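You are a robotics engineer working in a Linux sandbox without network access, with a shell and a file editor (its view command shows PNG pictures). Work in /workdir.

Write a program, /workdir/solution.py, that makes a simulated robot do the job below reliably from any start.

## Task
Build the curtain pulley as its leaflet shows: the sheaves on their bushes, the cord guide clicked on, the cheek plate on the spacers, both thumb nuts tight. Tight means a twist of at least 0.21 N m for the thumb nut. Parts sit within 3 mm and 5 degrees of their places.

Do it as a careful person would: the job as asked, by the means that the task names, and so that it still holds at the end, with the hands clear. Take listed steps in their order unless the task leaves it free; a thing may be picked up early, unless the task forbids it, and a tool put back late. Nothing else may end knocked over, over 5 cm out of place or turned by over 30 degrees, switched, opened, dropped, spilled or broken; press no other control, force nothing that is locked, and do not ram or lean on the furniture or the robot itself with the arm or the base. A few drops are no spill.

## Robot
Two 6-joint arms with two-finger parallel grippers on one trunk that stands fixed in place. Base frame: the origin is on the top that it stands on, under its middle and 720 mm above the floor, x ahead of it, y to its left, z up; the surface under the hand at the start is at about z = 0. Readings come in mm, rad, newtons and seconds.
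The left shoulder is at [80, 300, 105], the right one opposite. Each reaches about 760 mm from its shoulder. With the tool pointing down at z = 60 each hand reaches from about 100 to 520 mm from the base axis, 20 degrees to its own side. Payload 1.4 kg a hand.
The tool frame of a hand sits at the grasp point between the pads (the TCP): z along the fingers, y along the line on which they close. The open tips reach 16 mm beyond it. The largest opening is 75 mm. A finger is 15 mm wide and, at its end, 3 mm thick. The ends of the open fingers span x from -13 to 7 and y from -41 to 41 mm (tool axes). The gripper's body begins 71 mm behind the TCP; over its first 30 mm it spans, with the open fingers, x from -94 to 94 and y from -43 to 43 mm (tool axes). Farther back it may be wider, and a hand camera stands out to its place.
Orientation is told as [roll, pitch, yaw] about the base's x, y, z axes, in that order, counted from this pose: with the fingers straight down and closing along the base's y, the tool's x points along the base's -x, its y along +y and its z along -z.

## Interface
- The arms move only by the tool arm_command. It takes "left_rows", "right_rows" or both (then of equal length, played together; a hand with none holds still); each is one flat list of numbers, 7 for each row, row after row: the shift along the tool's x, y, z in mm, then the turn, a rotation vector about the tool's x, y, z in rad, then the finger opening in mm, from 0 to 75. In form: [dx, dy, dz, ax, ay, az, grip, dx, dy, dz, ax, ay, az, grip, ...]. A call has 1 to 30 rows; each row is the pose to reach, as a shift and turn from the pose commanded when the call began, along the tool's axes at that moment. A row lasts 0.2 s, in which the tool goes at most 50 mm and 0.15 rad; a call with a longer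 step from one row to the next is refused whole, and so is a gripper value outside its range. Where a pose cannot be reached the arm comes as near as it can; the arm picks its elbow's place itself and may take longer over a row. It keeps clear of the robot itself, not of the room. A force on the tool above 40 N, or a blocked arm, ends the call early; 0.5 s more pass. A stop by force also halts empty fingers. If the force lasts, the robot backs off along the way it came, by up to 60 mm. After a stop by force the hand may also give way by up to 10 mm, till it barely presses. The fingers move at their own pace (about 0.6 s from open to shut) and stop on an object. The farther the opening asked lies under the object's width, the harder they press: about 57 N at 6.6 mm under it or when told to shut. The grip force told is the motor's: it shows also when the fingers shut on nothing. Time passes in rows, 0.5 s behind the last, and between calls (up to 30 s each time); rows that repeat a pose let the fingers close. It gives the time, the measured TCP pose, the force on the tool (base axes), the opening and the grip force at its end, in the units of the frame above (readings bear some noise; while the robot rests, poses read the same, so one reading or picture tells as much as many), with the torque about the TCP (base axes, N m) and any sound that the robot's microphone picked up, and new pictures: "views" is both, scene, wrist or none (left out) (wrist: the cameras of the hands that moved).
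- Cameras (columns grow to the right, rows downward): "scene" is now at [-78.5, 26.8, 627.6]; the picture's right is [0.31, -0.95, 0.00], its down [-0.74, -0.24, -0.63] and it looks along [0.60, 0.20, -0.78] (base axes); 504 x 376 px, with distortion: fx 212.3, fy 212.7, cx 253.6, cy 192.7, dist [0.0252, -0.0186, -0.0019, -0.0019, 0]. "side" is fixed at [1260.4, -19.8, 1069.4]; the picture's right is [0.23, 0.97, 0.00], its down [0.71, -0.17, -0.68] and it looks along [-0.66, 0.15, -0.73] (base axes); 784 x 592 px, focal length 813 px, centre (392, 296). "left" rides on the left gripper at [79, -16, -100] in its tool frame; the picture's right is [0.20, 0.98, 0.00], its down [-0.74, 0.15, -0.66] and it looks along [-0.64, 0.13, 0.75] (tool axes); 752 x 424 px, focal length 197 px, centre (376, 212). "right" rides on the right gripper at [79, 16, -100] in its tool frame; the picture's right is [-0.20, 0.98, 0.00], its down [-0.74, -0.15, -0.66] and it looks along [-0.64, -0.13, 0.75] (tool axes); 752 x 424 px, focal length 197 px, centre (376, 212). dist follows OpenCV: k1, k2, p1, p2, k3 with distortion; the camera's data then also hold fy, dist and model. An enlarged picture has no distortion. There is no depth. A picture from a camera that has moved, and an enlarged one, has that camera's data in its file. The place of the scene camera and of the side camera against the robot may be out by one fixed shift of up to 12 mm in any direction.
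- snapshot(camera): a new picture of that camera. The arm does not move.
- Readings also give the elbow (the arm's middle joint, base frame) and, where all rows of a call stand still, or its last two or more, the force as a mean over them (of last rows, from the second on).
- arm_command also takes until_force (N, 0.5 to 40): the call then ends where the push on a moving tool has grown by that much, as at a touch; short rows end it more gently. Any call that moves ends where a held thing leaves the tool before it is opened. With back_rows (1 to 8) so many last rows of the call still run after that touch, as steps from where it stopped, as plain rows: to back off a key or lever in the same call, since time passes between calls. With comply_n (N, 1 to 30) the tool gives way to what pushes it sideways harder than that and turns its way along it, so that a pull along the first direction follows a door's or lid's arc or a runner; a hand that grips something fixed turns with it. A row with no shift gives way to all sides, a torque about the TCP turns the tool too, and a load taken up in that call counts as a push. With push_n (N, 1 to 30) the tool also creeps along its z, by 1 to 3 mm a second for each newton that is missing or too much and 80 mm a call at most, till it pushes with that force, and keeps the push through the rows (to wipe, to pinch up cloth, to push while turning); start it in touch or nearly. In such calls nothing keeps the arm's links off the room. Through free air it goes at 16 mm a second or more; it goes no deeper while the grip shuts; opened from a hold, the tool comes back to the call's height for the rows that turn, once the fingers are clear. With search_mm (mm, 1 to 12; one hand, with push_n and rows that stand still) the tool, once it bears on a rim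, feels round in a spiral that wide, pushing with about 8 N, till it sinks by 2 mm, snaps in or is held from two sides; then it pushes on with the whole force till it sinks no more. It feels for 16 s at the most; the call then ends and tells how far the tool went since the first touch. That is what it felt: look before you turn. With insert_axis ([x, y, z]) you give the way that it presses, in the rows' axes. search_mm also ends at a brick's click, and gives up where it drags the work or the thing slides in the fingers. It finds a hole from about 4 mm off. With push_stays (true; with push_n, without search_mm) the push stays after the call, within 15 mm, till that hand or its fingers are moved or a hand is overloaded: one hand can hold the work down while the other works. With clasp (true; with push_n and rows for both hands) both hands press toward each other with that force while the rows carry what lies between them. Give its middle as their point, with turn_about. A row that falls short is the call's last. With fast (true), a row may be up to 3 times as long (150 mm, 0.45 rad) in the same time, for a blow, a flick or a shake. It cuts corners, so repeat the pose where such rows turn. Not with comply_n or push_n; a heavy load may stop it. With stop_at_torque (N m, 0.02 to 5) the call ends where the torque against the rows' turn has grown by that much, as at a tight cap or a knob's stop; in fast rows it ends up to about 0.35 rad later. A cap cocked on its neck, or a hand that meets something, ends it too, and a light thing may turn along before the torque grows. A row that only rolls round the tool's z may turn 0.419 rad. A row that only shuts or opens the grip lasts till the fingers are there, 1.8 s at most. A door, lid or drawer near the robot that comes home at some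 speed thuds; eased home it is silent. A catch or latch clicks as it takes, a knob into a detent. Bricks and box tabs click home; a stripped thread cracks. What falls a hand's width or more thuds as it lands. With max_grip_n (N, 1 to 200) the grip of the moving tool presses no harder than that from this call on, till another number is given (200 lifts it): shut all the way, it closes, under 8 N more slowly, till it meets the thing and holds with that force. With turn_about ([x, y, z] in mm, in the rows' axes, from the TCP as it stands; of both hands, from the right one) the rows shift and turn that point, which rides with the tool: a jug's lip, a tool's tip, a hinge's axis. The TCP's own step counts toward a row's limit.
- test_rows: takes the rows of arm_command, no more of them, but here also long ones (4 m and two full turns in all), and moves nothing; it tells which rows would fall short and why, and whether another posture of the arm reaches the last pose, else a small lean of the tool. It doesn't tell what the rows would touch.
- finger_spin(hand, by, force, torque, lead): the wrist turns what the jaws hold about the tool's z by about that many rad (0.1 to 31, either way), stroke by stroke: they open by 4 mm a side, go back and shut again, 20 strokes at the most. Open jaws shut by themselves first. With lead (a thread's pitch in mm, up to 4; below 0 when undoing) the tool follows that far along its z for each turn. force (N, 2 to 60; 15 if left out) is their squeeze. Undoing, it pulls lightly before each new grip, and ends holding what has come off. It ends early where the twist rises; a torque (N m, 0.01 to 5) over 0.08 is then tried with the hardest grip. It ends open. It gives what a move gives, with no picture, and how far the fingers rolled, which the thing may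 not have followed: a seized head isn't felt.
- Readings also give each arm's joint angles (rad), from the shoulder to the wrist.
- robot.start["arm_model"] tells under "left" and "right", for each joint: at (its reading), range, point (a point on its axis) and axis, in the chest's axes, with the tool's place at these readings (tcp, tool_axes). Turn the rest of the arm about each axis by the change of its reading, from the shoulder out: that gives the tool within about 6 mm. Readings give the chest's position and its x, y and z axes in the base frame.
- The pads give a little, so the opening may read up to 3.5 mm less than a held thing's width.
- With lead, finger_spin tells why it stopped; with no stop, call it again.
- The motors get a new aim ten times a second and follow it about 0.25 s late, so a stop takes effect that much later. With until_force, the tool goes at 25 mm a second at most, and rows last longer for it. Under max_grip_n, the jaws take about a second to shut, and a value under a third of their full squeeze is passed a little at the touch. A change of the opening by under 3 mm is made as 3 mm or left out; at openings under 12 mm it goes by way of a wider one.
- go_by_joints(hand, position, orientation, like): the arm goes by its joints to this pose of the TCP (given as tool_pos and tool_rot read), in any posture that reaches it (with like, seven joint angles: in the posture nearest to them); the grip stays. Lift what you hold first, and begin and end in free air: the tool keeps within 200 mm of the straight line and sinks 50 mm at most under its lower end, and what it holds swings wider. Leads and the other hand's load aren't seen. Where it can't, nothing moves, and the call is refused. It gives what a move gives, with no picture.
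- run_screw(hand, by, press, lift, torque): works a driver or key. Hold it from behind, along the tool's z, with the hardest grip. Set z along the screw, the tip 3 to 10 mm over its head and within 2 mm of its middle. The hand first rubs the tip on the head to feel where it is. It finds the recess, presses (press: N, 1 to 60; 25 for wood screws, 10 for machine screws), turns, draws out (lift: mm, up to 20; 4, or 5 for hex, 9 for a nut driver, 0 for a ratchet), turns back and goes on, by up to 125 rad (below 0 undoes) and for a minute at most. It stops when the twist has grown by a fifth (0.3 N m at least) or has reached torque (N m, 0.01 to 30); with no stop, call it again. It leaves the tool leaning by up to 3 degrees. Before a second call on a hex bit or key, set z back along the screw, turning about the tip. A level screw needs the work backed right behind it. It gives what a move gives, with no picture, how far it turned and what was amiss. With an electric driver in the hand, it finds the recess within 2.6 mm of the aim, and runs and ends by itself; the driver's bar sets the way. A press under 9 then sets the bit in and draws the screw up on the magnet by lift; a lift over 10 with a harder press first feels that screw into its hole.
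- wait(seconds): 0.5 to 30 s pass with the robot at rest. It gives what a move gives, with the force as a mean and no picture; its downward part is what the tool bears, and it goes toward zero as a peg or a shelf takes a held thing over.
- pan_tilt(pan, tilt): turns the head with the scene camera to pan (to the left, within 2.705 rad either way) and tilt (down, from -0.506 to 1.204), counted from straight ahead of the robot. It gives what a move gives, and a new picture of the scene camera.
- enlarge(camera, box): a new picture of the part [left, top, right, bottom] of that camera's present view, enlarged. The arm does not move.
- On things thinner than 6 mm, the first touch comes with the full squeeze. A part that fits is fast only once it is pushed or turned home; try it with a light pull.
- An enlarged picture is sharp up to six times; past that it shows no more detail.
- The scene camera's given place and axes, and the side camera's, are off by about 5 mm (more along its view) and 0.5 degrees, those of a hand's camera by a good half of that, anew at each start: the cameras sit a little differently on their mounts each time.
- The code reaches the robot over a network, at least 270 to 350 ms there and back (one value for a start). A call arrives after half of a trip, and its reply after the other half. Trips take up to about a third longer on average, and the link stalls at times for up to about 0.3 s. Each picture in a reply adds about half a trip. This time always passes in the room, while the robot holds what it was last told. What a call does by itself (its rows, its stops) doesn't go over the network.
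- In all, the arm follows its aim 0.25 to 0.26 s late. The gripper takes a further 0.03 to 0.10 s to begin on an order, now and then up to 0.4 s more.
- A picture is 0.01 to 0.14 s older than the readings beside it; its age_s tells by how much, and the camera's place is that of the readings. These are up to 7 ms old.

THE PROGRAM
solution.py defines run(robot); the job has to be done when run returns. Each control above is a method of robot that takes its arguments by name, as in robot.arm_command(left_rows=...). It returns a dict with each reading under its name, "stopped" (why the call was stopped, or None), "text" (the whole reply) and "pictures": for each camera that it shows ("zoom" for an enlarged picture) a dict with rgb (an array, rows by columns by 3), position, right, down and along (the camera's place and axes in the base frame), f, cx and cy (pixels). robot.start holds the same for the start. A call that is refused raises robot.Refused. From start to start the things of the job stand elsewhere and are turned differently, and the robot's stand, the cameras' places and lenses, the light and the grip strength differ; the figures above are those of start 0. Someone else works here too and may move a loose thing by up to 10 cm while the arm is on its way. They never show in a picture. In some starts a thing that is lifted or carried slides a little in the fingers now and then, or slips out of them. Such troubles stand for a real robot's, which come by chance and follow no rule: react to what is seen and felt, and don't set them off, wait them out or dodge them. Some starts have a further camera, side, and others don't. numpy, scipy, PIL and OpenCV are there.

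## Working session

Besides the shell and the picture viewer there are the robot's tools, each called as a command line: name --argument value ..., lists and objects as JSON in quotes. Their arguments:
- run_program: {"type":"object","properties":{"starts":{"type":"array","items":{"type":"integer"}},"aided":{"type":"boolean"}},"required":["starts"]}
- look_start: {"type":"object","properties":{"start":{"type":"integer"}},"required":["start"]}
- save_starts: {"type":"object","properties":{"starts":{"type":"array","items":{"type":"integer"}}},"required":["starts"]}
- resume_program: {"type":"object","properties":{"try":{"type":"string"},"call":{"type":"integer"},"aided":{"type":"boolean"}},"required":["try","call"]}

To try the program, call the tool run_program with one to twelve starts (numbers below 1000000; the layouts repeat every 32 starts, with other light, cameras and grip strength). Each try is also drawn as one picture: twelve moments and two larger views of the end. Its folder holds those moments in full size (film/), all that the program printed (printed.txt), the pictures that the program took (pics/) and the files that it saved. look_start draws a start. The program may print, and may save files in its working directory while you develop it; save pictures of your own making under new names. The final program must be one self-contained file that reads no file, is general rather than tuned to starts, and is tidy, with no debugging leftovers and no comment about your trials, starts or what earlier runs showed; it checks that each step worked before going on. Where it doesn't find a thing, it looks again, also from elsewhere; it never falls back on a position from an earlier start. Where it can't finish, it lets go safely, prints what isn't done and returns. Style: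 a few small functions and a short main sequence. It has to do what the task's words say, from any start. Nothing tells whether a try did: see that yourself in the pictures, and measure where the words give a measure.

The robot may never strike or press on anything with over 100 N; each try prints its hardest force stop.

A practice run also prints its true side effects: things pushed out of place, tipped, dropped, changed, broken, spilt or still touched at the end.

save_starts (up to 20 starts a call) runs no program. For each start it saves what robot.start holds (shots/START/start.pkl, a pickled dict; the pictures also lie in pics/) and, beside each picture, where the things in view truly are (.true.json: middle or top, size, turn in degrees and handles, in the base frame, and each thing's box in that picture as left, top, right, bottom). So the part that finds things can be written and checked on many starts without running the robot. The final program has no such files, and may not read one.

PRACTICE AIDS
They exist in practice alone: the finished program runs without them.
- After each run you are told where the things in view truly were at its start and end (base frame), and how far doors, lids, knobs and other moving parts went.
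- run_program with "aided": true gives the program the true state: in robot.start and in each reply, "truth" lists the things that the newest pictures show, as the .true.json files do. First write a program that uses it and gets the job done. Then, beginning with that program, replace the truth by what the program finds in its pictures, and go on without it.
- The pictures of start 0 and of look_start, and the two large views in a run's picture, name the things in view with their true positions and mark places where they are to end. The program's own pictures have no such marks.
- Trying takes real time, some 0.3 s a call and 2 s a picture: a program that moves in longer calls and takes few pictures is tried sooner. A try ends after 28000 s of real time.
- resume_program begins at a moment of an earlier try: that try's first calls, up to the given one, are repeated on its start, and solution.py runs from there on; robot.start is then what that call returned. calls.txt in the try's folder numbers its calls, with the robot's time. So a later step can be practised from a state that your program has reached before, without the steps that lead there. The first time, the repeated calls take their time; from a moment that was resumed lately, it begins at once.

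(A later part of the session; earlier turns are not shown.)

```bash
cd /workdir; cat src/x_log.py src/x_main2.py; cat dev/mk.sh dev/ts.sh dev/env.py dev/ed.py; ls runs | tail -20; ls dev
```

```text
# ---- development only ----
import pickle, time, os, sys, traceback
np.set_printoptions(precision=2, suppress=True, linewidth=220)
LOG, FITS, SHOT = [], [], [0]
NAMES = {id(k.shape): k.name for k in (BUSH, RED, SPACER, GUIDE, PLATE, NUT)}; NAMES[id(FRAME)] = 'frame'; NAMES[id(LEAFLET)] = 'leaflet'
TRUE = {'bronze bush':BUSH,'red sheave wheel':RED,'white sheave wheel':WHITE,'spacer sleeve':SPACER,'cord guide':GUIDE,'cheek plate':PLATE,'thumb nut':NUT}
CLOCK = [0]
_print = print
def print(*a): _print(*a, flush=True); say('!!', *a)
TRACE = open('trace.txt', 'w')
def say(*a): _print('%6.1f' % CLOCK[0], *a, flush=True, file=TRACE)
def vec(D): return np.r_[D[:3, 3], np.degrees(turn_of(D))]
def shot(view, shape, T, others, score, tag):
    im = view.rgb[:, :, ::-1].copy(); _, px, _ = view.outline(shape, T, others)
    if im.shape[1] < 376: k = 2; im = cv2.resize(im, None, fx=2, fy=2, interpolation=cv2.INTER_CUBIC)
    else: k = 1
    for u in (px + .5) * k - .5: cv2.circle(im, (int(round(u[0] * 4)), int(round(u[1] * 4))), 2, (0, 255, 0), -1, cv2.LINE_8, 2)
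    SHOT[0] += 1; cv2.imwrite('f%03d_%s_%02.0f.jpg' % (SHOT[0], tag.replace(' ', ''), score * 100), im, [1, 88]); return SHOT[0]
DEPTH = [0]
def logged(name):
    f = globals()[name]
    def g(views, shape, T, *a, **k):
        DEPTH[0] += 1
        try: r = f(views, shape, T, *a, **k)
        finally: DEPTH[0] -= 1
        if DEPTH[0] == 0:
            V = views if isinstance(views, list) else [views]; T0 = T[0] if isinstance(T, list) else T
            others = k.get('others', a[1] if name == 'refine' and len(a) > 1 else a[2] if name == 'best_fit' and len(a) > 2 else ())
            if name == 'polish': others = a[1]
            tag = NAMES.get(id(shape), 'hand')
            if name != 'polish' and tag not in ('hand', 'frame'): return r
            n = [shot(v, shape, r[0], others, r[1], tag) for v in V[:1]]
            say('   fit', tag, n, '%.2f' % r[1], vec(inv(T0) @ r[0]))
        return r
    globals()[name] = g
logged('refine'); logged('best_fit'); logged('polish')
def quiet(name):
    f = globals()[name]
    def g(*a, **k):
        DEPTH[0] += 1
        try: return f(*a, **k)
        finally: DEPTH[0] -= 1
    globals()[name] = g
def traced(name):
    f = globals()[name]
    def g(*a, **k):
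        say(name, *[x.name if isinstance(x, (Arm, Kind)) else x.kind.name if isinstance(x, Thing) else (x.kind.name, x.place) if isinstance(x, Seat) else round(x, 2) if isinstance(x, (int, float)) else '' for x in a]); t = time.process_time()
        r = f(*a, **k)
        if isinstance(r, (float, bool, np.bool_)) or time.process_time() - t > 8: say(' ', name, '->', r if isinstance(r, (float, bool, np.bool_)) else '', 'cpu %.0f' % (time.process_time() - t))
        return r
    globals()[name] = g
_move, _follow, _grip = Arm.move, Arm.follow, Arm.grip
def move(self, T, within=None, **k):
    r = _move(self, T, within, **k); D = self.tool()
    say('   move', T[:3, 3].round(1), 'off', (D[:3, 3] - T[:3, 3]).round(1), np.degrees(turn_of(D[:3, :3] @ T[:3, :3].T)).round(1), 'F', self.value('contact_force'), 'gap', self.value('finger_gap')); return r
def follow(self, *a, **k):
    r = _follow(self, *a, **k); CLOCK[0] = self.reply['clock']
    if r: say('   STOPPED', r[:70])
    LOG.append((self.side, joints(self.side, self.aim), self.angles(), self.value('contact_force'), self.value('ft_torque')))
    if 'push_n' in k: say('   PUSH', self.tool()[:3, 3], self.value('contact_force'), self.reply['text'].split('clock')[0][:400])
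    for line in self.reply['text'].split('\n'):
        if any(w in line for w in ('sound', 'heard', 'short')): say('   TEXT', line[:200])
    return r
def grip(self, gap):
    r = _grip(self, gap)
    if gap < 1: say('   grip', r, self.value('gripper_force'))
    return r
_push = Arm.push
def push(self, *P, **k):
    r = _push(self, *P, **k); D = self.tool(); T = P[-1]
    say('   push', T[:3, 3].round(1), 'off', (D[:3, 3] - T[:3, 3]).round(1), np.degrees(turn_of(D[:3, :3] @ T[:3, :3].T)).round(1), 'F', np.max(k.get('force', 0)), self.value('contact_force'), 'T', self.value('ft_torque')); return r
Arm.move, Arm.follow, Arm.grip, Arm.push = move, follow, grip, push
def true_bench(bench, truth):
    bench.loose = []
    for t in truth:
        T = yawed(np.radians(t['yaw']), np.array(t['centre']) * (1, 1, 0))
        if t['name'] in TRUE:
            k = TRUE[t['name']]; bench.loose.append(Thing(k, k.rests[int(t['tilt'] > 45)], T @ k.rests[int(t['tilt'] > 45)].T, t['foot_top_z'][0]))
        elif t['name'] == 'pulley frame': bench.frame = T @ pose((0, 1, 0))
        elif t['name'] == 'batten rest': bench.fixtures[REST] = T
        elif 'curtain' in t['name']: bench.fixtures[LEAFLET] = T @ pose((0, -96.5, 0))
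import io, base64, zlib
class Counted:
    def __init__(s, robot, n=0): s._r, s.n, s.start, s.Refused = robot, n, robot.start, robot.Refused
    def __getattr__(s, name):
        f = getattr(s._r, name)
        def g(*a, **k):
            r = f(*a, **k); s.n += 1
            if 'clock' in r: CLOCK[0] = r['clock']
            return r
        return g
STATIC = dict(FRAME=FRAME, LEAFLET=LEAFLET, REST=REST, MAST=MAST, BEHIND=BEHIND, **{k.name: k for k in TRUE.values()}, **{'s' + k.name: k.shape for k in TRUE.values()}, **{'seat%d' % i: s for i, s in enumerate(STEPS)}, **{'r%d' % i + k.name: r for k in TRUE.values() for i, r in enumerate(k.rests)})
class Pk(pickle.Pickler):
    def persistent_id(s, o):
        if isinstance(o, Counted): return 'robot'
        if isinstance(o, View): return None
        for n, v in STATIC.items():
            if v is o: return n
def state_of(o): return {k: v for k, v in o.__dict__.items()}
def checkpoint(bench, tag):
    arms = [dict(a.__dict__, heard='', lens=dict(f=a.lens.f, centre=a.lens.centre, size=a.lens.size), reply={k: v for k, v in a.reply.items() if k not in ('pictures', 'truth', 'arm_model')}) for a in bench.arms]
    d = dict({k: v for k, v in bench.__dict__.items() if k not in ('arms', 'loose')}, arms=arms, loose=[t.__dict__ for t in bench.loose], n=bench.robot.n)
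    b = io.BytesIO(); Pk(b).dump(d); open('ck_%03d_%s.txt' % (bench.robot.n, tag.replace(' ', '')), 'wb').write(base64.b64encode(zlib.compress(b.getvalue())))
    say('CHECKPOINT', bench.robot.n, tag)
def restore(robot, text):
    class Un(pickle.Unpickler):
        def persistent_load(s, n): return robot if n == 'robot' else STATIC[n]
    def make(c, d): o = c.__new__(c); o.__dict__.update(d); return o
    d = Un(io.BytesIO(zlib.decompress(base64.b64decode(text)))).load(); robot.n = d.pop('n')
    d['arms'] = [make(Arm, dict(a, lens=make(View, a['lens']))) for a in d['arms']]; d['loose'] = [Thing(t['kind'], t['rest'], t['stance'] @ t['rest'].T, t['stance'][2, 3]) for t in d['loose']]
    for a in d['arms']: a.aim = a.reading(); a.__dict__.setdefault('troubles', [])
    d.setdefault('made_way', False)
    return make(Bench, d)
def tell(arm, *names):
    t = arm.robot.snapshot(camera=arm.name).get('truth', [])
    for x in t:
        if any(n in x['name'] for n in names): say('   TRUTH', x['name'], x['centre'], 'yaw', x['yaw'], 'tilt', x['tilt'], x['foot_top_z'], {k: v for k, v in x.items() if k not in ('name', 'centre', 'yaw', 'tilt', 'foot_top_z', 'box', 'size')})
def outside(robot, place, radius, tag, camera='side'):
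    if camera not in robot.start['pictures'] and camera != 'scene': camera = 'scene'
    v = View(robot.snapshot(camera=camera)['pictures'][camera]); c = v.project(np.array(place, float)); h = max(radius * v.f / norm(place - v.camera[:3, 3]), v.size[1] / 12)
    p = robot.enlarge(camera=camera, box=[int(a) for a in (c[0] - h * 1.33, c[1] - h, c[0] + h * 1.33, c[1] + h)])['pictures']['zoom']
    SHOT[0] += 1; cv2.imwrite('f%03d_out_%s.jpg' % (SHOT[0], tag), p['rgb'][:, :, ::-1])

_sight, _see_seated = sight, see_seated
def sight(bench, arm, seat):
    G, h = _sight(bench, arm, seat); D = inv(G) @ arm.tool() @ arm.load[1]
    say('  sight', D[:3, 3].round(1), 'tilt', np.degrees(turn_of(D)).round(1)); return G, h
def see_seated(bench, arm, seat):
    P, T = _see_seated(bench, arm, seat)
    if T is None: say('  seated NONE'); return P, T
    D = inv(P) @ T; say('  seated', D[:3, 3].round(1), 'tilt', np.degrees(D[:2, 2]).round(1)); return P, T
LIMIT=99; MORE=99; DONE=[0]
for n in ('find_frame','find_leaflet','find_parts','look_for_leaflet'): quiet(n)
for n in ('tune','pick','enter','work_down','tighten','set_down','explore','survey','put_aside','come_over','turn_over','make_way'): traced(n)
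_take_in,_do_step,_run,_tune,_twist,_pick=take_in,do_step,run,tune,twist,pick
def take_in(bench,view,others,*a):
    _take_in(bench,view,others,*a); SHOT[0]+=1; im=view.rgb[:,:,::-1].copy()
    pickle.dump((cv2.imencode('.png',view.rgb)[1],view.f,view.centre,view.camera),open('view%03d.pkl'%SHOT[0],'wb'))
    for sh,T in bench.obstacles():
        for u in view.outline(sh,T)[1]: cv2.circle(im,(int(u[0]),int(u[1])),1,(0,255,0),-1)
    cv2.imwrite('f%03d_survey.jpg'%SHOT[0],im)
    say('found',[(t.kind.name.split()[-1][:3],[r is t.rest for r in t.kind.rests].index(True),*map(int,t.middle)) for t in bench.loose],'frame',bench.frame[:2,3],'leaflet',apply(bench.fixtures[LEAFLET],(0,96.5,0))[:2],'%.1f'%np.degrees(heading(bench.fixtures[LEAFLET])),'MISSING',[k.name for k in bench.missing()])
def tune(bench,arm): _tune(bench,arm); say('errors',arm.errors*np.repeat([100,100,1,100,1,100],3), vec(inv(arm.told_mount)@arm.mount))
def twist(*a):
    r=_twist(*a); say('  twisted',r[0],'%.2f'%r[1]); return r
def pick(bench,c): say('plan %s %.0f t%.0f'%(c.arm.name[0],c.cost,np.degrees(np.arccos(-c.start[2,2])))); return _pick(bench,c)
_way_out=way_out
def way_out(arm,T,o):
    w=_way_out(arm,T,o); b=backed(T,HOVER)[:3,3]-T[:3,3]
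    if norm(w-b)>.1: say('  wayout',w.round(0),'instead of',b.round(0))
    return w
def do_step(bench,seat):
    if seat in bench.seated: return
    DONE[0]+=1
    if len(bench.seated)>=LIMIT or DONE[0]>MORE: raise Failure("limit")
    if bench.frame is not None: checkpoint(bench,seat.kind.name)
    _do_step(bench,seat)
def run(robot):
    global Bench
    robot=Counted(robot)
    if CK:
        def far(ck):
            b=restore(robot,ck); s=robot.start
            if 'clock' in s: return min(abs(a.reply['clock']-s['clock']) for a in b.arms)
            return min(norm((a.reading()@a.told_mount)[:3,3]-s['pictures']['zoom']['position']) for a in b.arms)
        say('restored',[round(far(c),1) for c in CK]); b=restore(robot,min(CK,key=far)); Bench=lambda r:b
    try: _run(robot)
    except Exception: print(traceback.format_exc()[-1500:])
    say('END',robot.n)
#!/bin/bash
# dev/mk.sh MAIN [CHECKPOINT_FILES] : all modules + logging + a dev main ; dev/mk.sh : the final program
cd /workdir; M=$(ls src/[a-w]_*.py)
if [ -n "$1" ]; then cat $M src/x_log.py src/$1.py > solution.py; shift; echo "CK=[]" >> solution.py; for f in "$@"; do echo "CK.append('$(cat $f)')" >> solution.py; done; else cat $M > solution.py; fi
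python3 -m py_compile solution.py && wc -l solution.py; rm -rf __pycache__
#!/usr/bin/env python3
# very compact trace: dev/ts.sh RUNDIR...   (one line per step)
import sys,re,glob
def nums(l): return [float(x) for x in re.findall(r'-?\d+\.?\d*',l)]
for d in sys.argv[1:] or [sorted(glob.glob('/workdir/runs/*/'))[-1]]:
    out=d.rstrip('/').split('/')[-1]+':'; low=[]
    for l in open(d+'/trace.txt'):
        w=l.split(); 
        if len(w)<2: continue
        k=w[1]; r=l.split(None,2)[2].strip() if len(w)>2 else ''
        if k=='CHECKPOINT': out+=' |%s%s'%(w[2],w[3][:3] if w[3] not in('cord','cheek','thumb') else w[4][:3])
        elif k=='plan': out+=' %s%s%s'%(w[2],w[3],w[4] if w[4]!='t0' else '')
        elif k=='sight': out+=' %.0f'%nums(r)[2]
        elif k=='seated': out+=' S%s'%('NONE' if 'NONE' in r else '%.1f'%nums(r)[2])
        elif k=='twisted': out+='' if float(w[3])<.16 else '(T%s)'%w[3]
        elif k=='work_down': out+=' W' if '->' not in l else ''
        elif k in('set_down','put_aside','come_over','survey') and '->' not in l: out+=' <%s>'%k
        elif k=='found': out+=' MISS'+l.split('MISSING')[1].strip() if '[]' not in l else ''
        elif k=='!!': out+=' !!'+r[:110]
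        elif k=='STOPPED' and 'changed by as' not in l: out+=' STOP('+r[-45:]+')'
        elif k=='TEXT': out+=' {'+r[:30]+'}'
        elif k=='END': out+=' END'+r
        elif k=='fit' and nums(r.split(']')[1])[0]<.68 and '|' in out: out+=' ?%s%s:%.2f'%(w[2][:3],re.findall(r'\d+',r)[0],nums(r.split(']')[1])[0])
    print(out)
import pickle, sys, glob, json, os
for _f in sorted(glob.glob('/workdir/src/[a-w]_*.py')): exec(compile(open(_f).read(),_f,'exec'))
np.set_printoptions(precision=3,suppress=True,linewidth=160)
def readT(s,h): return pose(s[h+'_tool_pos'],Rotation.from_euler('xyz',s[h+'_tool_rot']).as_matrix()@DOWN)
from sheet import sheet
def draw(v,items,others=(),k=1,crop=None):
    im=cv2.resize(v.rgb[:,:,::-1].copy(),None,fx=k,fy=k,interpolation=cv2.INTER_CUBIC); allp=[]
    for sh,T in items:
        _,px,_=v.outline(sh,T,others); allp.append(px)
        for u in px: cv2.circle(im,(int(round(((u[0]+.5)*k-.5)*4)),int(round(((u[1]+.5)*k-.5)*4))),2,(0,255,0),-1,cv2.LINE_8,2)
    if crop:
        p=np.vstack(allp)*k
        if len(p):
            c=((p.min(0)+p.max(0))/2).astype(int); h=int(max(p.max(0)-p.min(0))/2*crop)+5
            im=cv2.copyMakeBorder(im,h,h,h,h,0)[c[1]:c[1]+2*h,c[0]:c[0]+2*h]
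    return im
TRUE = {'bronze bush':BUSH,'red sheave wheel':RED,'white sheave wheel':WHITE,'spacer sleeve':SPACER,'cord guide':GUIDE,'cheek plate':PLATE,'thumb nut':NUT}
_s=open('/workdir/src/x_log.py').read(); exec(_s[_s.index('def true_bench'):_s.index('import io, base64')])
class Fake:
    def __init__(s,i):
        from load import start
        s.start=start(i)
def bench_of(i):
    from load import truth
    b=Bench(Fake(i)); true_bench(b,truth(i)); return b
def load_ck(f):
    g=globals(); cwd=os.getcwd(); g['CLOCK']=[0]
    if 'restore' not in g: exec(_s[_s.index('import io, base64'):_s.index('def tell')],g)
    class R: pass
    return restore(R(),open(f).read())
def pic(f):
    j=json.load(open(f.replace('.png','.json'))); j={k:np.array(v) if isinstance(v,list) else v for k,v in j.items()}
    return dict(j,rgb=cv2.imread(f)[:,:,::-1].copy())
def sub(f,a,b,n=1):
    s=open(f).read(); assert s.count(a)>=1,(f,a); assert n!=1 or s.count(a)==1,(f,a,s.count(a)); open(f,'w').write(s.replace(a,b))
def cut(f,a,b,new):
    s=open(f).read(); i=s.index(a); j=s.index(b,i) if b else len(s); open(f,'w').write(s[:i]+new+s[j:])
A,B,C,D,E,F,G,H,I,W,X,M=['/workdir/src/'+n+'.py' for n in 'a_base b_kin c_vision d_things e_find f_arm g_plan h_work i_hands w_main x_log x_main2'.split()]
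066_start195
066_start201
066_start227
066_start233
066_start265
067_start265
068_start265
069_start265
070_start103
070_start109
070_start114
070_start117
070_start121
070_start223
070_start291
070_start297
070_start323
070_start329
070_start355
070_start361
ba.py
build.py
cal1.pkl
cal1.py
cal2.py
cal3.pkl
cal3.py
col.py
ed.py
ends.py
env.py
ff.pkl
ff2.pkl
fing2.py
fing3.py
geo2.py
geo3.py
geo4.py
geo5.py
geo6.py
geo_frame.py
hook.pkl
layouts.png
layouts.py
load.py
mk.sh
mos.py
s.png
s2.png
sheet.py
t63.py
t_9.py
t_body.py
t_bush.py
t_ck.py
t_col.py
t_dist.py
t_err.py
t_fall.py
t_find.py
t_fing.py
t_guide.py
t_guide2.py
t_guide3.py
t_guide4.py
t_hold.py
t_hook.py
t_hook2.py
t_hook3.py
t_k.py
t_kin.py
t_l9.py
t_l9b.py
t_l9c.py
t_l9d.py
t_l9e.py
t_leaf.py
t_leaf2.py
t_leaf3.py
t_leaf4.py
t_lf2.py
t_lf67.py
t_ly.py
t_ly2.py
t_mos.py
t_nudge.py
t_one.py
t_peek.py
t_pl.py
t_pl2.py
t_pl3.py
t_plan.py
t_probe.py
t_probe2.py
t_probe3.py
t_probe4.py
t_probe5.py
t_probe6.py
t_probe7.py
t_push.py
t_push2.py
t_q2.py
t_r53.py
t_r53b.py
t_reach.py
t_rise.py
t_route.py
t_steps.py
t_surv.py
t_tmp.py
t_tq.py
t_wo.py
tp.sh
tr.sh
ts.sh
```

```bash
cd /workdir; for r in 291 323 355 121 361; do dev/ts.sh runs/070_start$r | sed 's/.*|[0-9]*gui/...gui/' | cut -c1-1800; done; ls runs/070_start291 | grep -v '^f[0-9]' | head -40; cat dev/t_ck.py
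```

```text
...gui r1 <set_down> STOP(and): the held thing left the tool; the comma) !!Trouble: the right arm was stopped: stopped in row 5 (right hand): the held thing left the tool; the commanded <survey> l1 <set_down> r3t20 STOP(and): the held thing left the tool; the comma) !!Trouble: the right arm was stopped: stopped in row 9 (right hand): the held thing left the tool; the commanded <survey> l5t28 60 25 ?fra218:0.55 16 3 W ?fra224:0.63 -0 0 1 -0 -0 -0 ?fra238:0.64 -0 1 0 0 0 <put_aside> <set_down> STOP(nd): the held thing left the tool; the comman) !!Trouble: the left arm was stopped: stopped in row 3 (left hand): the held thing left the tool; the commanded p <survey> l1 <set_down> l5t28 58 ?fra256:0.55 23 ?fra260:0.49 17 ?fra264:0.53 4 W 2 0 -0 -0 -0 -0 -0 -0 0 0 ?fra288:0.59 1 <put_aside> <set_down> STOP(nd): the held thing left the tool; the comman) l1 <set_down> STOP(nd): the held thing left the tool; the comman) !!Trouble: the left arm was stopped: stopped in row 1 (left hand): the held thing left the tool; the commanded p <survey> l3t20 <set_down> l4t28 58 ?fra300:0.57 25 18 ?fra306:0.62 5 W ?fra310:0.52 0 -0 0 -0 -0 0 ?fra324:0.63 0 1 ?fra330:0.60 0 ?fra334:0.65 0 0 <put_aside> <set_down> l3t20 <set_down> l5t28 60 24 ?fra348:0.56 16 ?fra352:0.51 2 W ?fra356:0.57 1 2 1 1 1 0 {heard: snap} ?fra370:0.54 -0 S0.1 |962pla r39t44 ?che376:0.54 MISS['cheek plate'] !!Trouble: the cheek plate is not where it was. <survey> r47t44 !!Trouble: the cheek plate is out of this hand's reach. <survey> r52t44 ?che384:0.55 r8t35 ?che386:0.67 r15t35 r31t44 <set_down> ?che389:0.62 ?che390:0.58 !!Trouble: the cheek plate does not get down to the top. {right hand out of reach, appro} <survey> MISS['cheek plate'] <put_aside> !!Trouble: there is no room to put the cheek plate down. <survey>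 MISS[
...gui r1 <set_down> r3t20 58 24 17 18 5 W 2 1 1 1 1 ?fra235:0.66 1 {heard: snap} -0 S-1.3 |572pla r35t44 ?che243:0.56 MISS['cheek plate'] !!Trouble: the cheek plate is not where it was. <survey> r39t44 r44t54 r47t44 !!Trouble: the cheek plate is out of this hand's reach. <survey> r42t44 ?che253:0.49 MISS['cheek plate'] !!Trouble: the cheek plate is not where it was. <survey> MISS['cheek plate'] <come_over> ?che257:0.41 SNONE MISS['cheek plate'] MISS['cheek plate'] MISS['cheek plate'] MISS['cheek plate'] MISS['cheek plate'] MISS['cheek plate'] MISS['cheek plate'] MISS['cheek plate'] MISS['cheek plate'] MISS['cheek plate'] !!Trouble: no cheek plate is to be found. <survey> r48t44 ?che270:0.49 MISS['cheek plate'] !!Trouble: the cheek plate is not where it was. <survey> r52t44 ?che274:0.57 MISS['cheek plate'] !!Trouble: the cheek plate is not where it was. <survey> MISS['cheek plate'] <come_over> ?che278:0.43 SNONE MISS['cheek plate'] MISS['cheek plate'] MISS['cheek plate'] !!Trouble: no hand can bring the cheek plate to its seat. !!Stopped: the cheek plate could not be fitted. Not done: cheek plate, thumb nut, thumb nut. END898
...gui r1 <set_down> r3t20 60 25 21 18 2 W 2 1 1 1 {heard: snap} -0 S1.2 |522pla r44t44 !!Trouble: the cheek plate is out of this hand's reach. <survey> r50t44 ?che218:0.56 MISS['cheek plate'] !!Trouble: the cheek plate is not where it was. <survey> r58t44 ?che222:0.54 MISS['cheek plate'] !!Trouble: the cheek plate is not where it was. <survey> MISS['cheek plate'] <come_over> ?che226:0.47 SNONE MISS['cheek plate'] MISS['cheek plate'] MISS['cheek plate'] MISS['cheek plate'] MISS['cheek plate'] MISS['cheek plate'] MISS['cheek plate'] MISS['cheek plate'] MISS['cheek plate'] MISS['cheek plate'] !!Trouble: no cheek plate is to be found. <survey> r65t44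 !!Trouble: the cheek plate is out of this hand's reach. <survey> r41t54 !!Trouble: the cheek plate is not in the hand. <survey> !!Trouble: no hand can bring the cheek plate to its seat. !!Stopped: the cheek plate could not be fitted. Not done: cheek plate, thumb nut, thumb nut. END823
...gui r1t10 <set_down> r1 63 24 16 4 W 1 1 1 0 0 -0 {heard: snap} -1 S-0.1 |406pla r4t10 40 36 30 29 26 26 22 W 15 S18.2 <come_over> ?fra218:0.64 ?che221:0.58 SNONE !!Trouble: the cheek plate is not seen on its pins. <survey> MISS['cheek plate'] <come_over> ?fra223:0.59 ?fra224:0.62 ?fra225:0.62 ?che226:0.56 SNONE MISS['cheek plate'] MISS['cheek plate'] MISS['cheek plate'] MISS['cheek plate'] MISS['cheek plate'] MISS['cheek plate'] MISS['cheek plate'] MISS['cheek plate'] MISS['cheek plate'] MISS['cheek plate'] !!Trouble: no cheek plate is to be found. <survey> MISS['cheek plate'] <come_over> ?fra238:0.64 ?fra239:0.61 ?fra240:0.60 ?che241:0.56 SNONE MISS['cheek plate'] <survey> MISS['cheek plate'] !!Trouble: no cheek plate is to be found. <survey> MISS['cheek plate'] <come_over> ?fra246:0.61 ?fra247:0.62 ?fra248:0.62 ?che249:0.56 SNONE MISS['cheek plate'] MISS['cheek plate'] MISS['cheek plate'] MISS['cheek plate'] MISS['cheek plate'] MISS['cheek plate'] MISS['cheek plate'] MISS['cheek plate'] MISS['cheek plate'] MISS['cheek plate'] !!Trouble: no cheek plate is to be found. <survey> MISS['cheek plate'] <come_over> ?fra261:0.60 ?fra262:0.62 ?fra263:0.62 ?che264:0.56 SNONE MISS['cheek plate'] MISS['cheek plate'] MISS['cheek plate'] MISS['cheek plate'] MISS['cheek plate'] MISS['cheek plate'] MISS['cheek plate'] MISS['cheek plate'] MISS['cheek plate'] MISS['cheek plate'] !!Trouble: no cheek plate is to be found. <survey> MISS['cheek plate'] <come_over> ?fra276:0.62 ?fra277:0.60 ?fra278:0.61 ?che279:0.53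 SNONE MISS['cheek plate'] MISS['cheek plate'] MISS['cheek plate'] MISS['cheek plate'] MISS['cheek plate'] MISS['cheek plate'] MISS['cheek plate'] MISS['cheek plate'] MISS['cheek plate'] MISS['cheek plate'] !!Trouble: no cheek plate is to be found. <survey> MISS['cheek plate']
070_start361: <survey> MISS['spacer'] MISS['spacer'] MISS['spacer'] MISS['spacer'] MISS['spacer'] MISS['spacer'] MISS['spacer'] MISS['spacer'] MISS['spacer'] MISS['spacer'] MISS['spacer'] l1t10 58 42 36 26 W 2 -0 S-0.4 |195bus l2 59 41 36 24 W 1 S-0.6 |229red l9 58 31 23 20 20 16 W 16 14 12 10 6 4 2 1 S0.7 |292whi l4t10 56 32 24 16 W 15 13 12 9 6 3 2 1 0 S0.4 |353spa l2t10 67 60 53 41 W 0 S0.7 |387spa !!Trouble: no spacer is to be found. <survey> MISS['spacer'] <come_over> ?spa164:0.36 SNONE MISS['spacer'] MISS['spacer'] MISS['spacer'] MISS['spacer'] <survey> MISS['spacer'] !!Trouble: no hand can bring the spacer to its seat. <survey> MISS['spacer'] !!Trouble: no hand can bring the spacer to its seat. <survey> MISS['spacer'] !!Trouble: no hand can bring the spacer to its seat. <survey> MISS['spacer'] !!Trouble: no hand can bring the spacer to its seat. <survey> MISS['spacer'] !!Trouble: no hand can bring the spacer to its seat. <survey> MISS['spacer'] !!Trouble: no hand can bring the spacer to its seat. !!Stopped: the spacer could not be fitted. Not done: spacer, cord guide, cheek plate, thumb nut, thumb nut. END577
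calls.txt
ck_121_bush.txt
ck_169_redsheave.txt
ck_247_whitesheave.txt
ck_296_spacer.txt
ck_351_spacer.txt
ck_450_cordguide.txt
ck_962_cheekplate.txt
film
film.png
pics
printed.txt
solution.py
trace.txt
view001.pkl
view050.pkl
view188.pkl
view207.pkl
view211.pkl
view249.pkl
view293.pkl
view377.pkl
view378.pkl
view382.pkl
view385.pkl
view391.pkl
view392.pkl
view393.pkl
view394.pkl
from t_plan import *
for f in sys.argv[1:]:
    b=load_ck(f); out=[]; t0=time.time()
    for seat in STEPS[len(b.seated):]:
        out.append(chain(b,seat)); b.seated.append(seat)
    print(f.split('/')[-2],' '.join(out),'t%.0f'%(time.time()-t0),flush=True)
```

```bash
cd /workdir; grep -n "CHECKPOINT" runs/070_start291/trace.txt; awk '/CHECKPOINT 962/{f=1} f' runs/070_start291/trace.txt | cut -c1-230 | head -90
```

```text
101: 286.9 CHECKPOINT 121 bush
151: 380.2 CHECKPOINT 169 red sheave
241: 532.2 CHECKPOINT 247 white sheave
312: 635.3 CHECKPOINT 296 spacer
382: 742.1 CHECKPOINT 351 spacer
451: 930.4 CHECKPOINT 450 cord guide
922:1856.4 CHECKPOINT 962 cheek plate
1856.4 CHECKPOINT 962 cheek plate
1856.4 plan r 39 t44
1856.4 pick  
1891.1    fit cheek plate [375] 0.97 [-0.73 -0.01  0.08 -0.01 -0.09 -0.02]
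1893.4    move [672.6 -54.   49.4] off [ 0.4 -1.7 -1.3] [ 0.3 -0.4  0. ] F [-4.5 -1.7 -0.8] gap 55.4
1893.4    fit cheek plate [376] 0.54 [ 4.66 -0.11 -1.08  0.1   0.08 -0.  ]
1893.4 found [('nut', 0, 230, -67, 9), ('nut', 0, 484, -189, 9)] frame [468.56 -51.48] leaflet [ 457.72 -372.33] -180.0 MISSING ['cheek plate']
1893.4 !! Trouble: the cheek plate is not where it was.
1900.9    move [650.4 -66.3  89.2] off [-4.   0.5 -8.4] [-0.5  1.7 -0.1] F [5.2 1.  1.1] gap 65.5
1921.2 survey 
1940.7 found [('pla', 0, 718, -48, 19), ('nut', 0, 230, -67, 9), ('nut', 0, 485, -189, 9)] frame [468.81 -51.55] leaflet [ 457.75 -372.34] -180.0 MISSING []
1940.7   survey ->  cpu 16
1940.7 explore  
1940.7 plan r 47 t44
1940.7 pick  
1977.0    fit cheek plate [379] 0.96 [ 0.13  0.01 -0.02  0.12 -0.04 -0.01]
1980.3    move [673.3 -53.4  50. ] off [-2.3 -1.5  0.7] [ 0.   0.1 -0.1] F [ 2.1 -0.1 -0.9] gap 55.4
1980.3    fit cheek plate [380] 0.70 [ 0.15 -0.    0.04  0.02 -0.07 -0.01]
1989.7    move [673.3 -50.5  60. ] off [-1.9 -0.8 -4.1] [-0.1  0.   0. ] F [ 3.8  1.1 -0.1] gap 55.4
1989.7    fit cheek plate [381] 0.95 [ 5.8   0.04 -0.47 -0.03  0.34  0.03]
1989.7 !! Trouble: the cheek plate is out of this hand's reach.
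1994.0    move [649.1 -61.3  95.2] off [-3.2  0.7 -8. ] [-0.6  1.7 -0.1] F [5.7 2.3 1. ] gap 65.5
2021.7 survey 
2041.8 found [('pla', 0, 717, -48, 19), ('nut', 0, 230, -67, 9), ('nut', 0, 484, -189, 9)] frame [468.76 -51.4 ] leaflet [ 457.76 -372.33] -180.0 MISSING []
2041.8   survey ->  cpu 17
2041.8 explore  
2041.8 plan r 52 t44
2041.8 pick  
2078.7    fit cheek plate [383] 0.96 [ 0.06  0.    0.   -0.01 -0.03 -0.  ]
2081.1    move [673.7 -54.7  50.6] off [-0.1 -0.8  4.1] [ 0.5 -1.1 -0.1] F [-5.9 -1.9  0. ] gap 55.4
2081.1    fit cheek plate [384] 0.55 [-0.93  0.03  0.18  0.12  0.12 -0.01]
2081.1 found [('nut', 0, 230, -67, 9), ('nut', 0, 484, -189, 9), ('pla', 0, 592, -57, 19)] frame [468.76 -51.4 ] leaflet [ 457.76 -372.33] -180.0 MISSING []
2081.1   pick -> False cpu 5
2081.1 plan r 8 t35
2081.1 pick  
2091.7    fit cheek plate [386] 0.67 [ 1.   -0.01 -0.3  -0.03 -0.05 -0.02]
2091.7   pick -> False cpu 1
2091.7 plan r 15 t35
2091.7 pick  
2096.3    fit cheek plate [387] 0.97 [-0.18  0.    0.08 -0.09 -0.01 -0.  ]
2096.3   pick -> False cpu 1
2096.3 plan r 31 t44
2096.3 pick  
2102.6    fit cheek plate [388] 0.96 [ 0.1   0.   -0.01  0.05 -0.02 -0.  ]
2104.8    move [619.5 -66.4  51. ] off [-1.5  0.3 -1.2] [-0.2  0.3 -0.1] F [-2.9 -1.4  0.8] gap 55.4
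2106.0    move [628.3 -62.2  37. ] off [ 0.9 -0.9  1.2] [-0.  -0.1 -0. ] F [-6.1 -0.9 -0.6] gap 55.4
2109.4    move [633.4 -59.8  29. ] off [ 0.4 -0.4 -0.3] [ 0.2 -0.2 -0.3] F [-0.6 -0.3  1. ] gap 55.4
2110.9    grip 37.8 56.9
2113.8    move [611.5 -70.2  64. ] off [-3.3  0.3 -0.8] [-0.1  0.3  0. ] F [ 0.6  0.9 -2.4] gap 37.8
2113.8   pick -> True cpu 1
2113.8 set_down  right  
2121.8    fit cheek plate [389] 0.62 [-10.77   1.03   1.84  -0.51   0.33   1.12]
2121.8    fit cheek plate [390] 0.58 [-3.96  0.3  -0.05 -0.03 -0.01  0.03]
2128.3    move [156.5 111.7  10.7] off [2.  3.6 5.3] [ 1.1  0.1 -0.1] F [-1.  -4.6  4.6] gap 37.8
2133.7    move [157.9 116.9   2.7] off [ 0.8  8.2 11.2] [ 2.6 -0.3 -0. ] F [-1.6 -7.7 18.4] gap 37.8
2133.7 !! Trouble: the cheek plate does not get down to the top.
2135.0    grip 37.8 57.1
2136.5    move [152.7 101.3  48.9] off [ -0.4  -7.7 -32.7] [-5.3  0.9 -0.4] F [0.8 3.5 2.4] gap 37.8
2152.4    TEXT right hand out of reach, approached as far as the arm can: row 5 (row 5: the arm can't take that pose from this posture; short by 12.0 mm and 0.035 rad)
2152.4 survey 
2171.8 found [('nut', 0, 230, -67, 9), ('nut', 0, 484, -189, 9)] frame [468.86 -51.53] leaflet [ 457.75 -372.35] -180.0 MISSING ['cheek plate']
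2171.8   survey ->  cpu 16
2171.8 put_aside  right
2171.8 !! Trouble: there is no room to put the cheek plate down.
2186.2    grip 37.1 52.5
2191.7 survey 
2211.2 found [('nut', 0, 230, -67, 9), ('nut', 0, 484, -189, 9)] frame [468.92 -51.52] leaflet [ 457.73 -372.34] -180.0 MISSING ['cheek plate']
2211.2   survey ->  cpu 16
2211.2 put_aside  right
2211.2 !! Trouble: there is no room to put the cheek plate down.
2225.7    grip 37.1 52.7
2225.7 survey 
2245.1 found [('nut', 0, 230, -67, 9), ('nut', 0, 484, -189, 9)] frame [468.9  -51.51] leaflet [ 457.73 -372.34] -180.0 MISSING ['cheek plate']
2245.1   survey ->  cpu 16
2245.1 put_aside  right
2245.1 !! Trouble: there is no room to put the cheek plate down.
2259.3    grip 37.1 52.6
2259.3 survey 
2279.0 found [('nut', 0, 230, -67, 9), ('nut', 0, 484, -189, 9)] frame [468.91 -51.52] leaflet [ 457.74 -372.35] -180.0 MISSING ['cheek plate']
2279.0   survey ->  cpu 16
2279.0 put_aside  right
2279.0 !! Trouble: there is no room to put the cheek plate down.
2279.0 !! Stopped: the cheek plate could not be fitted. Not done: cheek plate, thumb nut, thumb nut.
2293.0    grip 37.1 51.8
2293.0 put_aside  right
2293.0 END 1201
```

```bash
cd /workdir; python3 dev/sheet.py 3 620 runs/070_start291/f378_survey.jpg runs/070_start291/f375* runs/070_start291/f376* runs/070_start291/f388* runs/070_start291/f389* runs/070_start291/f390*; cat dev/t_plan.py; cat dev/sheet.py
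```

```text
from env import *
import time
def ready(i):
    b=bench_of(i)
    if b.frame is None: b=load_ck(sorted(glob.glob('/workdir/runs/033_start58/ck_*'))[0]); b.seated=[]
    b.fixtures[BEHIND]=b.fixtures[LEAFLET]
    for a in b.arms: a.doubt=0
    return b
def chain(b,seat,only=None):
    out=''
    for k in range(7):
        things=[t for t in b.loose if t.kind is seat.kind and (only is None or t is only)]
        if not things: return 'none'
        direct,rest=plan_fetch(b,things,seat); end=np.sign(apply(inv(b.fixtures[LEAFLET]), things[0].middle)[0])
        if direct.cost>22 and not b.made_way and plan_fetch(swung(b,end),things,seat)[0].cost<direct.cost-4:
            try: plan_nudge(b,end); out+='NUDGE'; b.fixtures=swung(b,end).fixtures; b.made_way=True; continue
            except Failure: out+='NONUDGE'
        if direct.arm is None: out+='XXX'; break
        by=1-clearance(direct.arm,direct.arm.solve(direct.start),b.obstacles(direct.thing),min(direct.thing.rest.width+18,75))
        tag='%s%.0f%s%s'%(direct.arm.name[0],direct.cost,'L%.0f'%np.degrees(np.arcsin(direct.start[2,1])) if abs(direct.start[2,1])>.1 else '','by%.0f/t%.0f'%(by,np.degrees(np.arccos(-direct.start[2,2]))) if by>1 else '')
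        q2=min(direct.arm.solve(T)[2] for T in (direct.start,direct.end)); tag+='t%.0f'%np.degrees(np.arccos(-direct.start[2,2]))*int(direct.start[2,2]>-.72); tag+='e%.0f'%(q2*100)*int(q2<.9)
        if rest is None: out+=tag; break
        new=Thing(seat.kind,rest,direct.end@squared(seat.kind,direct.hold)); only=only and new
        out+='<%s>'%tag; b.loose=[new if t is direct.thing else t for t in b.loose]
    b.loose.remove(direct.thing or things[0]); return out
if __name__=='__main__':
  for i in map(int,sys.argv[1:]):
    b=ready(i); t0=time.time(); out=[]
    for seat in STEPS:
        out.append(chain(b,seat))
        if seat.kind is NUT:
            a,h,an=plan_strokes(b,seat); out.append('[%s%d/%.0f]'%(a.name[0],len(an),np.degrees(np.arccos(-h[2,2]))))
        b.seated.append(seat)
    print(i,' '.join(out),'t%.0f'%(time.time()-t0),flush=True)
import sys, cv2, numpy as np
def sheet(files,out,cols=2,w=None):
    ims=[cv2.imread(f) if isinstance(f,str) else f for f in files]
    w=w or max(i.shape[1] for i in ims)
    ims=[cv2.resize(i,(w,int(i.shape[0]*w/i.shape[1])),interpolation=cv2.INTER_AREA if i.shape[1]>w else cv2.INTER_CUBIC) for i in ims]
    h=max(i.shape[0] for i in ims)
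    rows=(len(ims)+cols-1)//cols
    S=np.zeros((rows*h,cols*w,3),np.uint8)
    for k,i in enumerate(ims):
        if isinstance(files[k],str): cv2.putText(i,files[k].split('/')[-1][:-4],(3,14),0,.45,(0,255,0),1)
        S[k//cols*h:k//cols*h+i.shape[0],k%cols*w:k%cols*w+w]=i
    cv2.imwrite(out,S)
if __name__=='__main__':
    sheet(sys.argv[3:],'/workdir/dev/s.png',int(sys.argv[1]),int(sys.argv[2]) or None)
```

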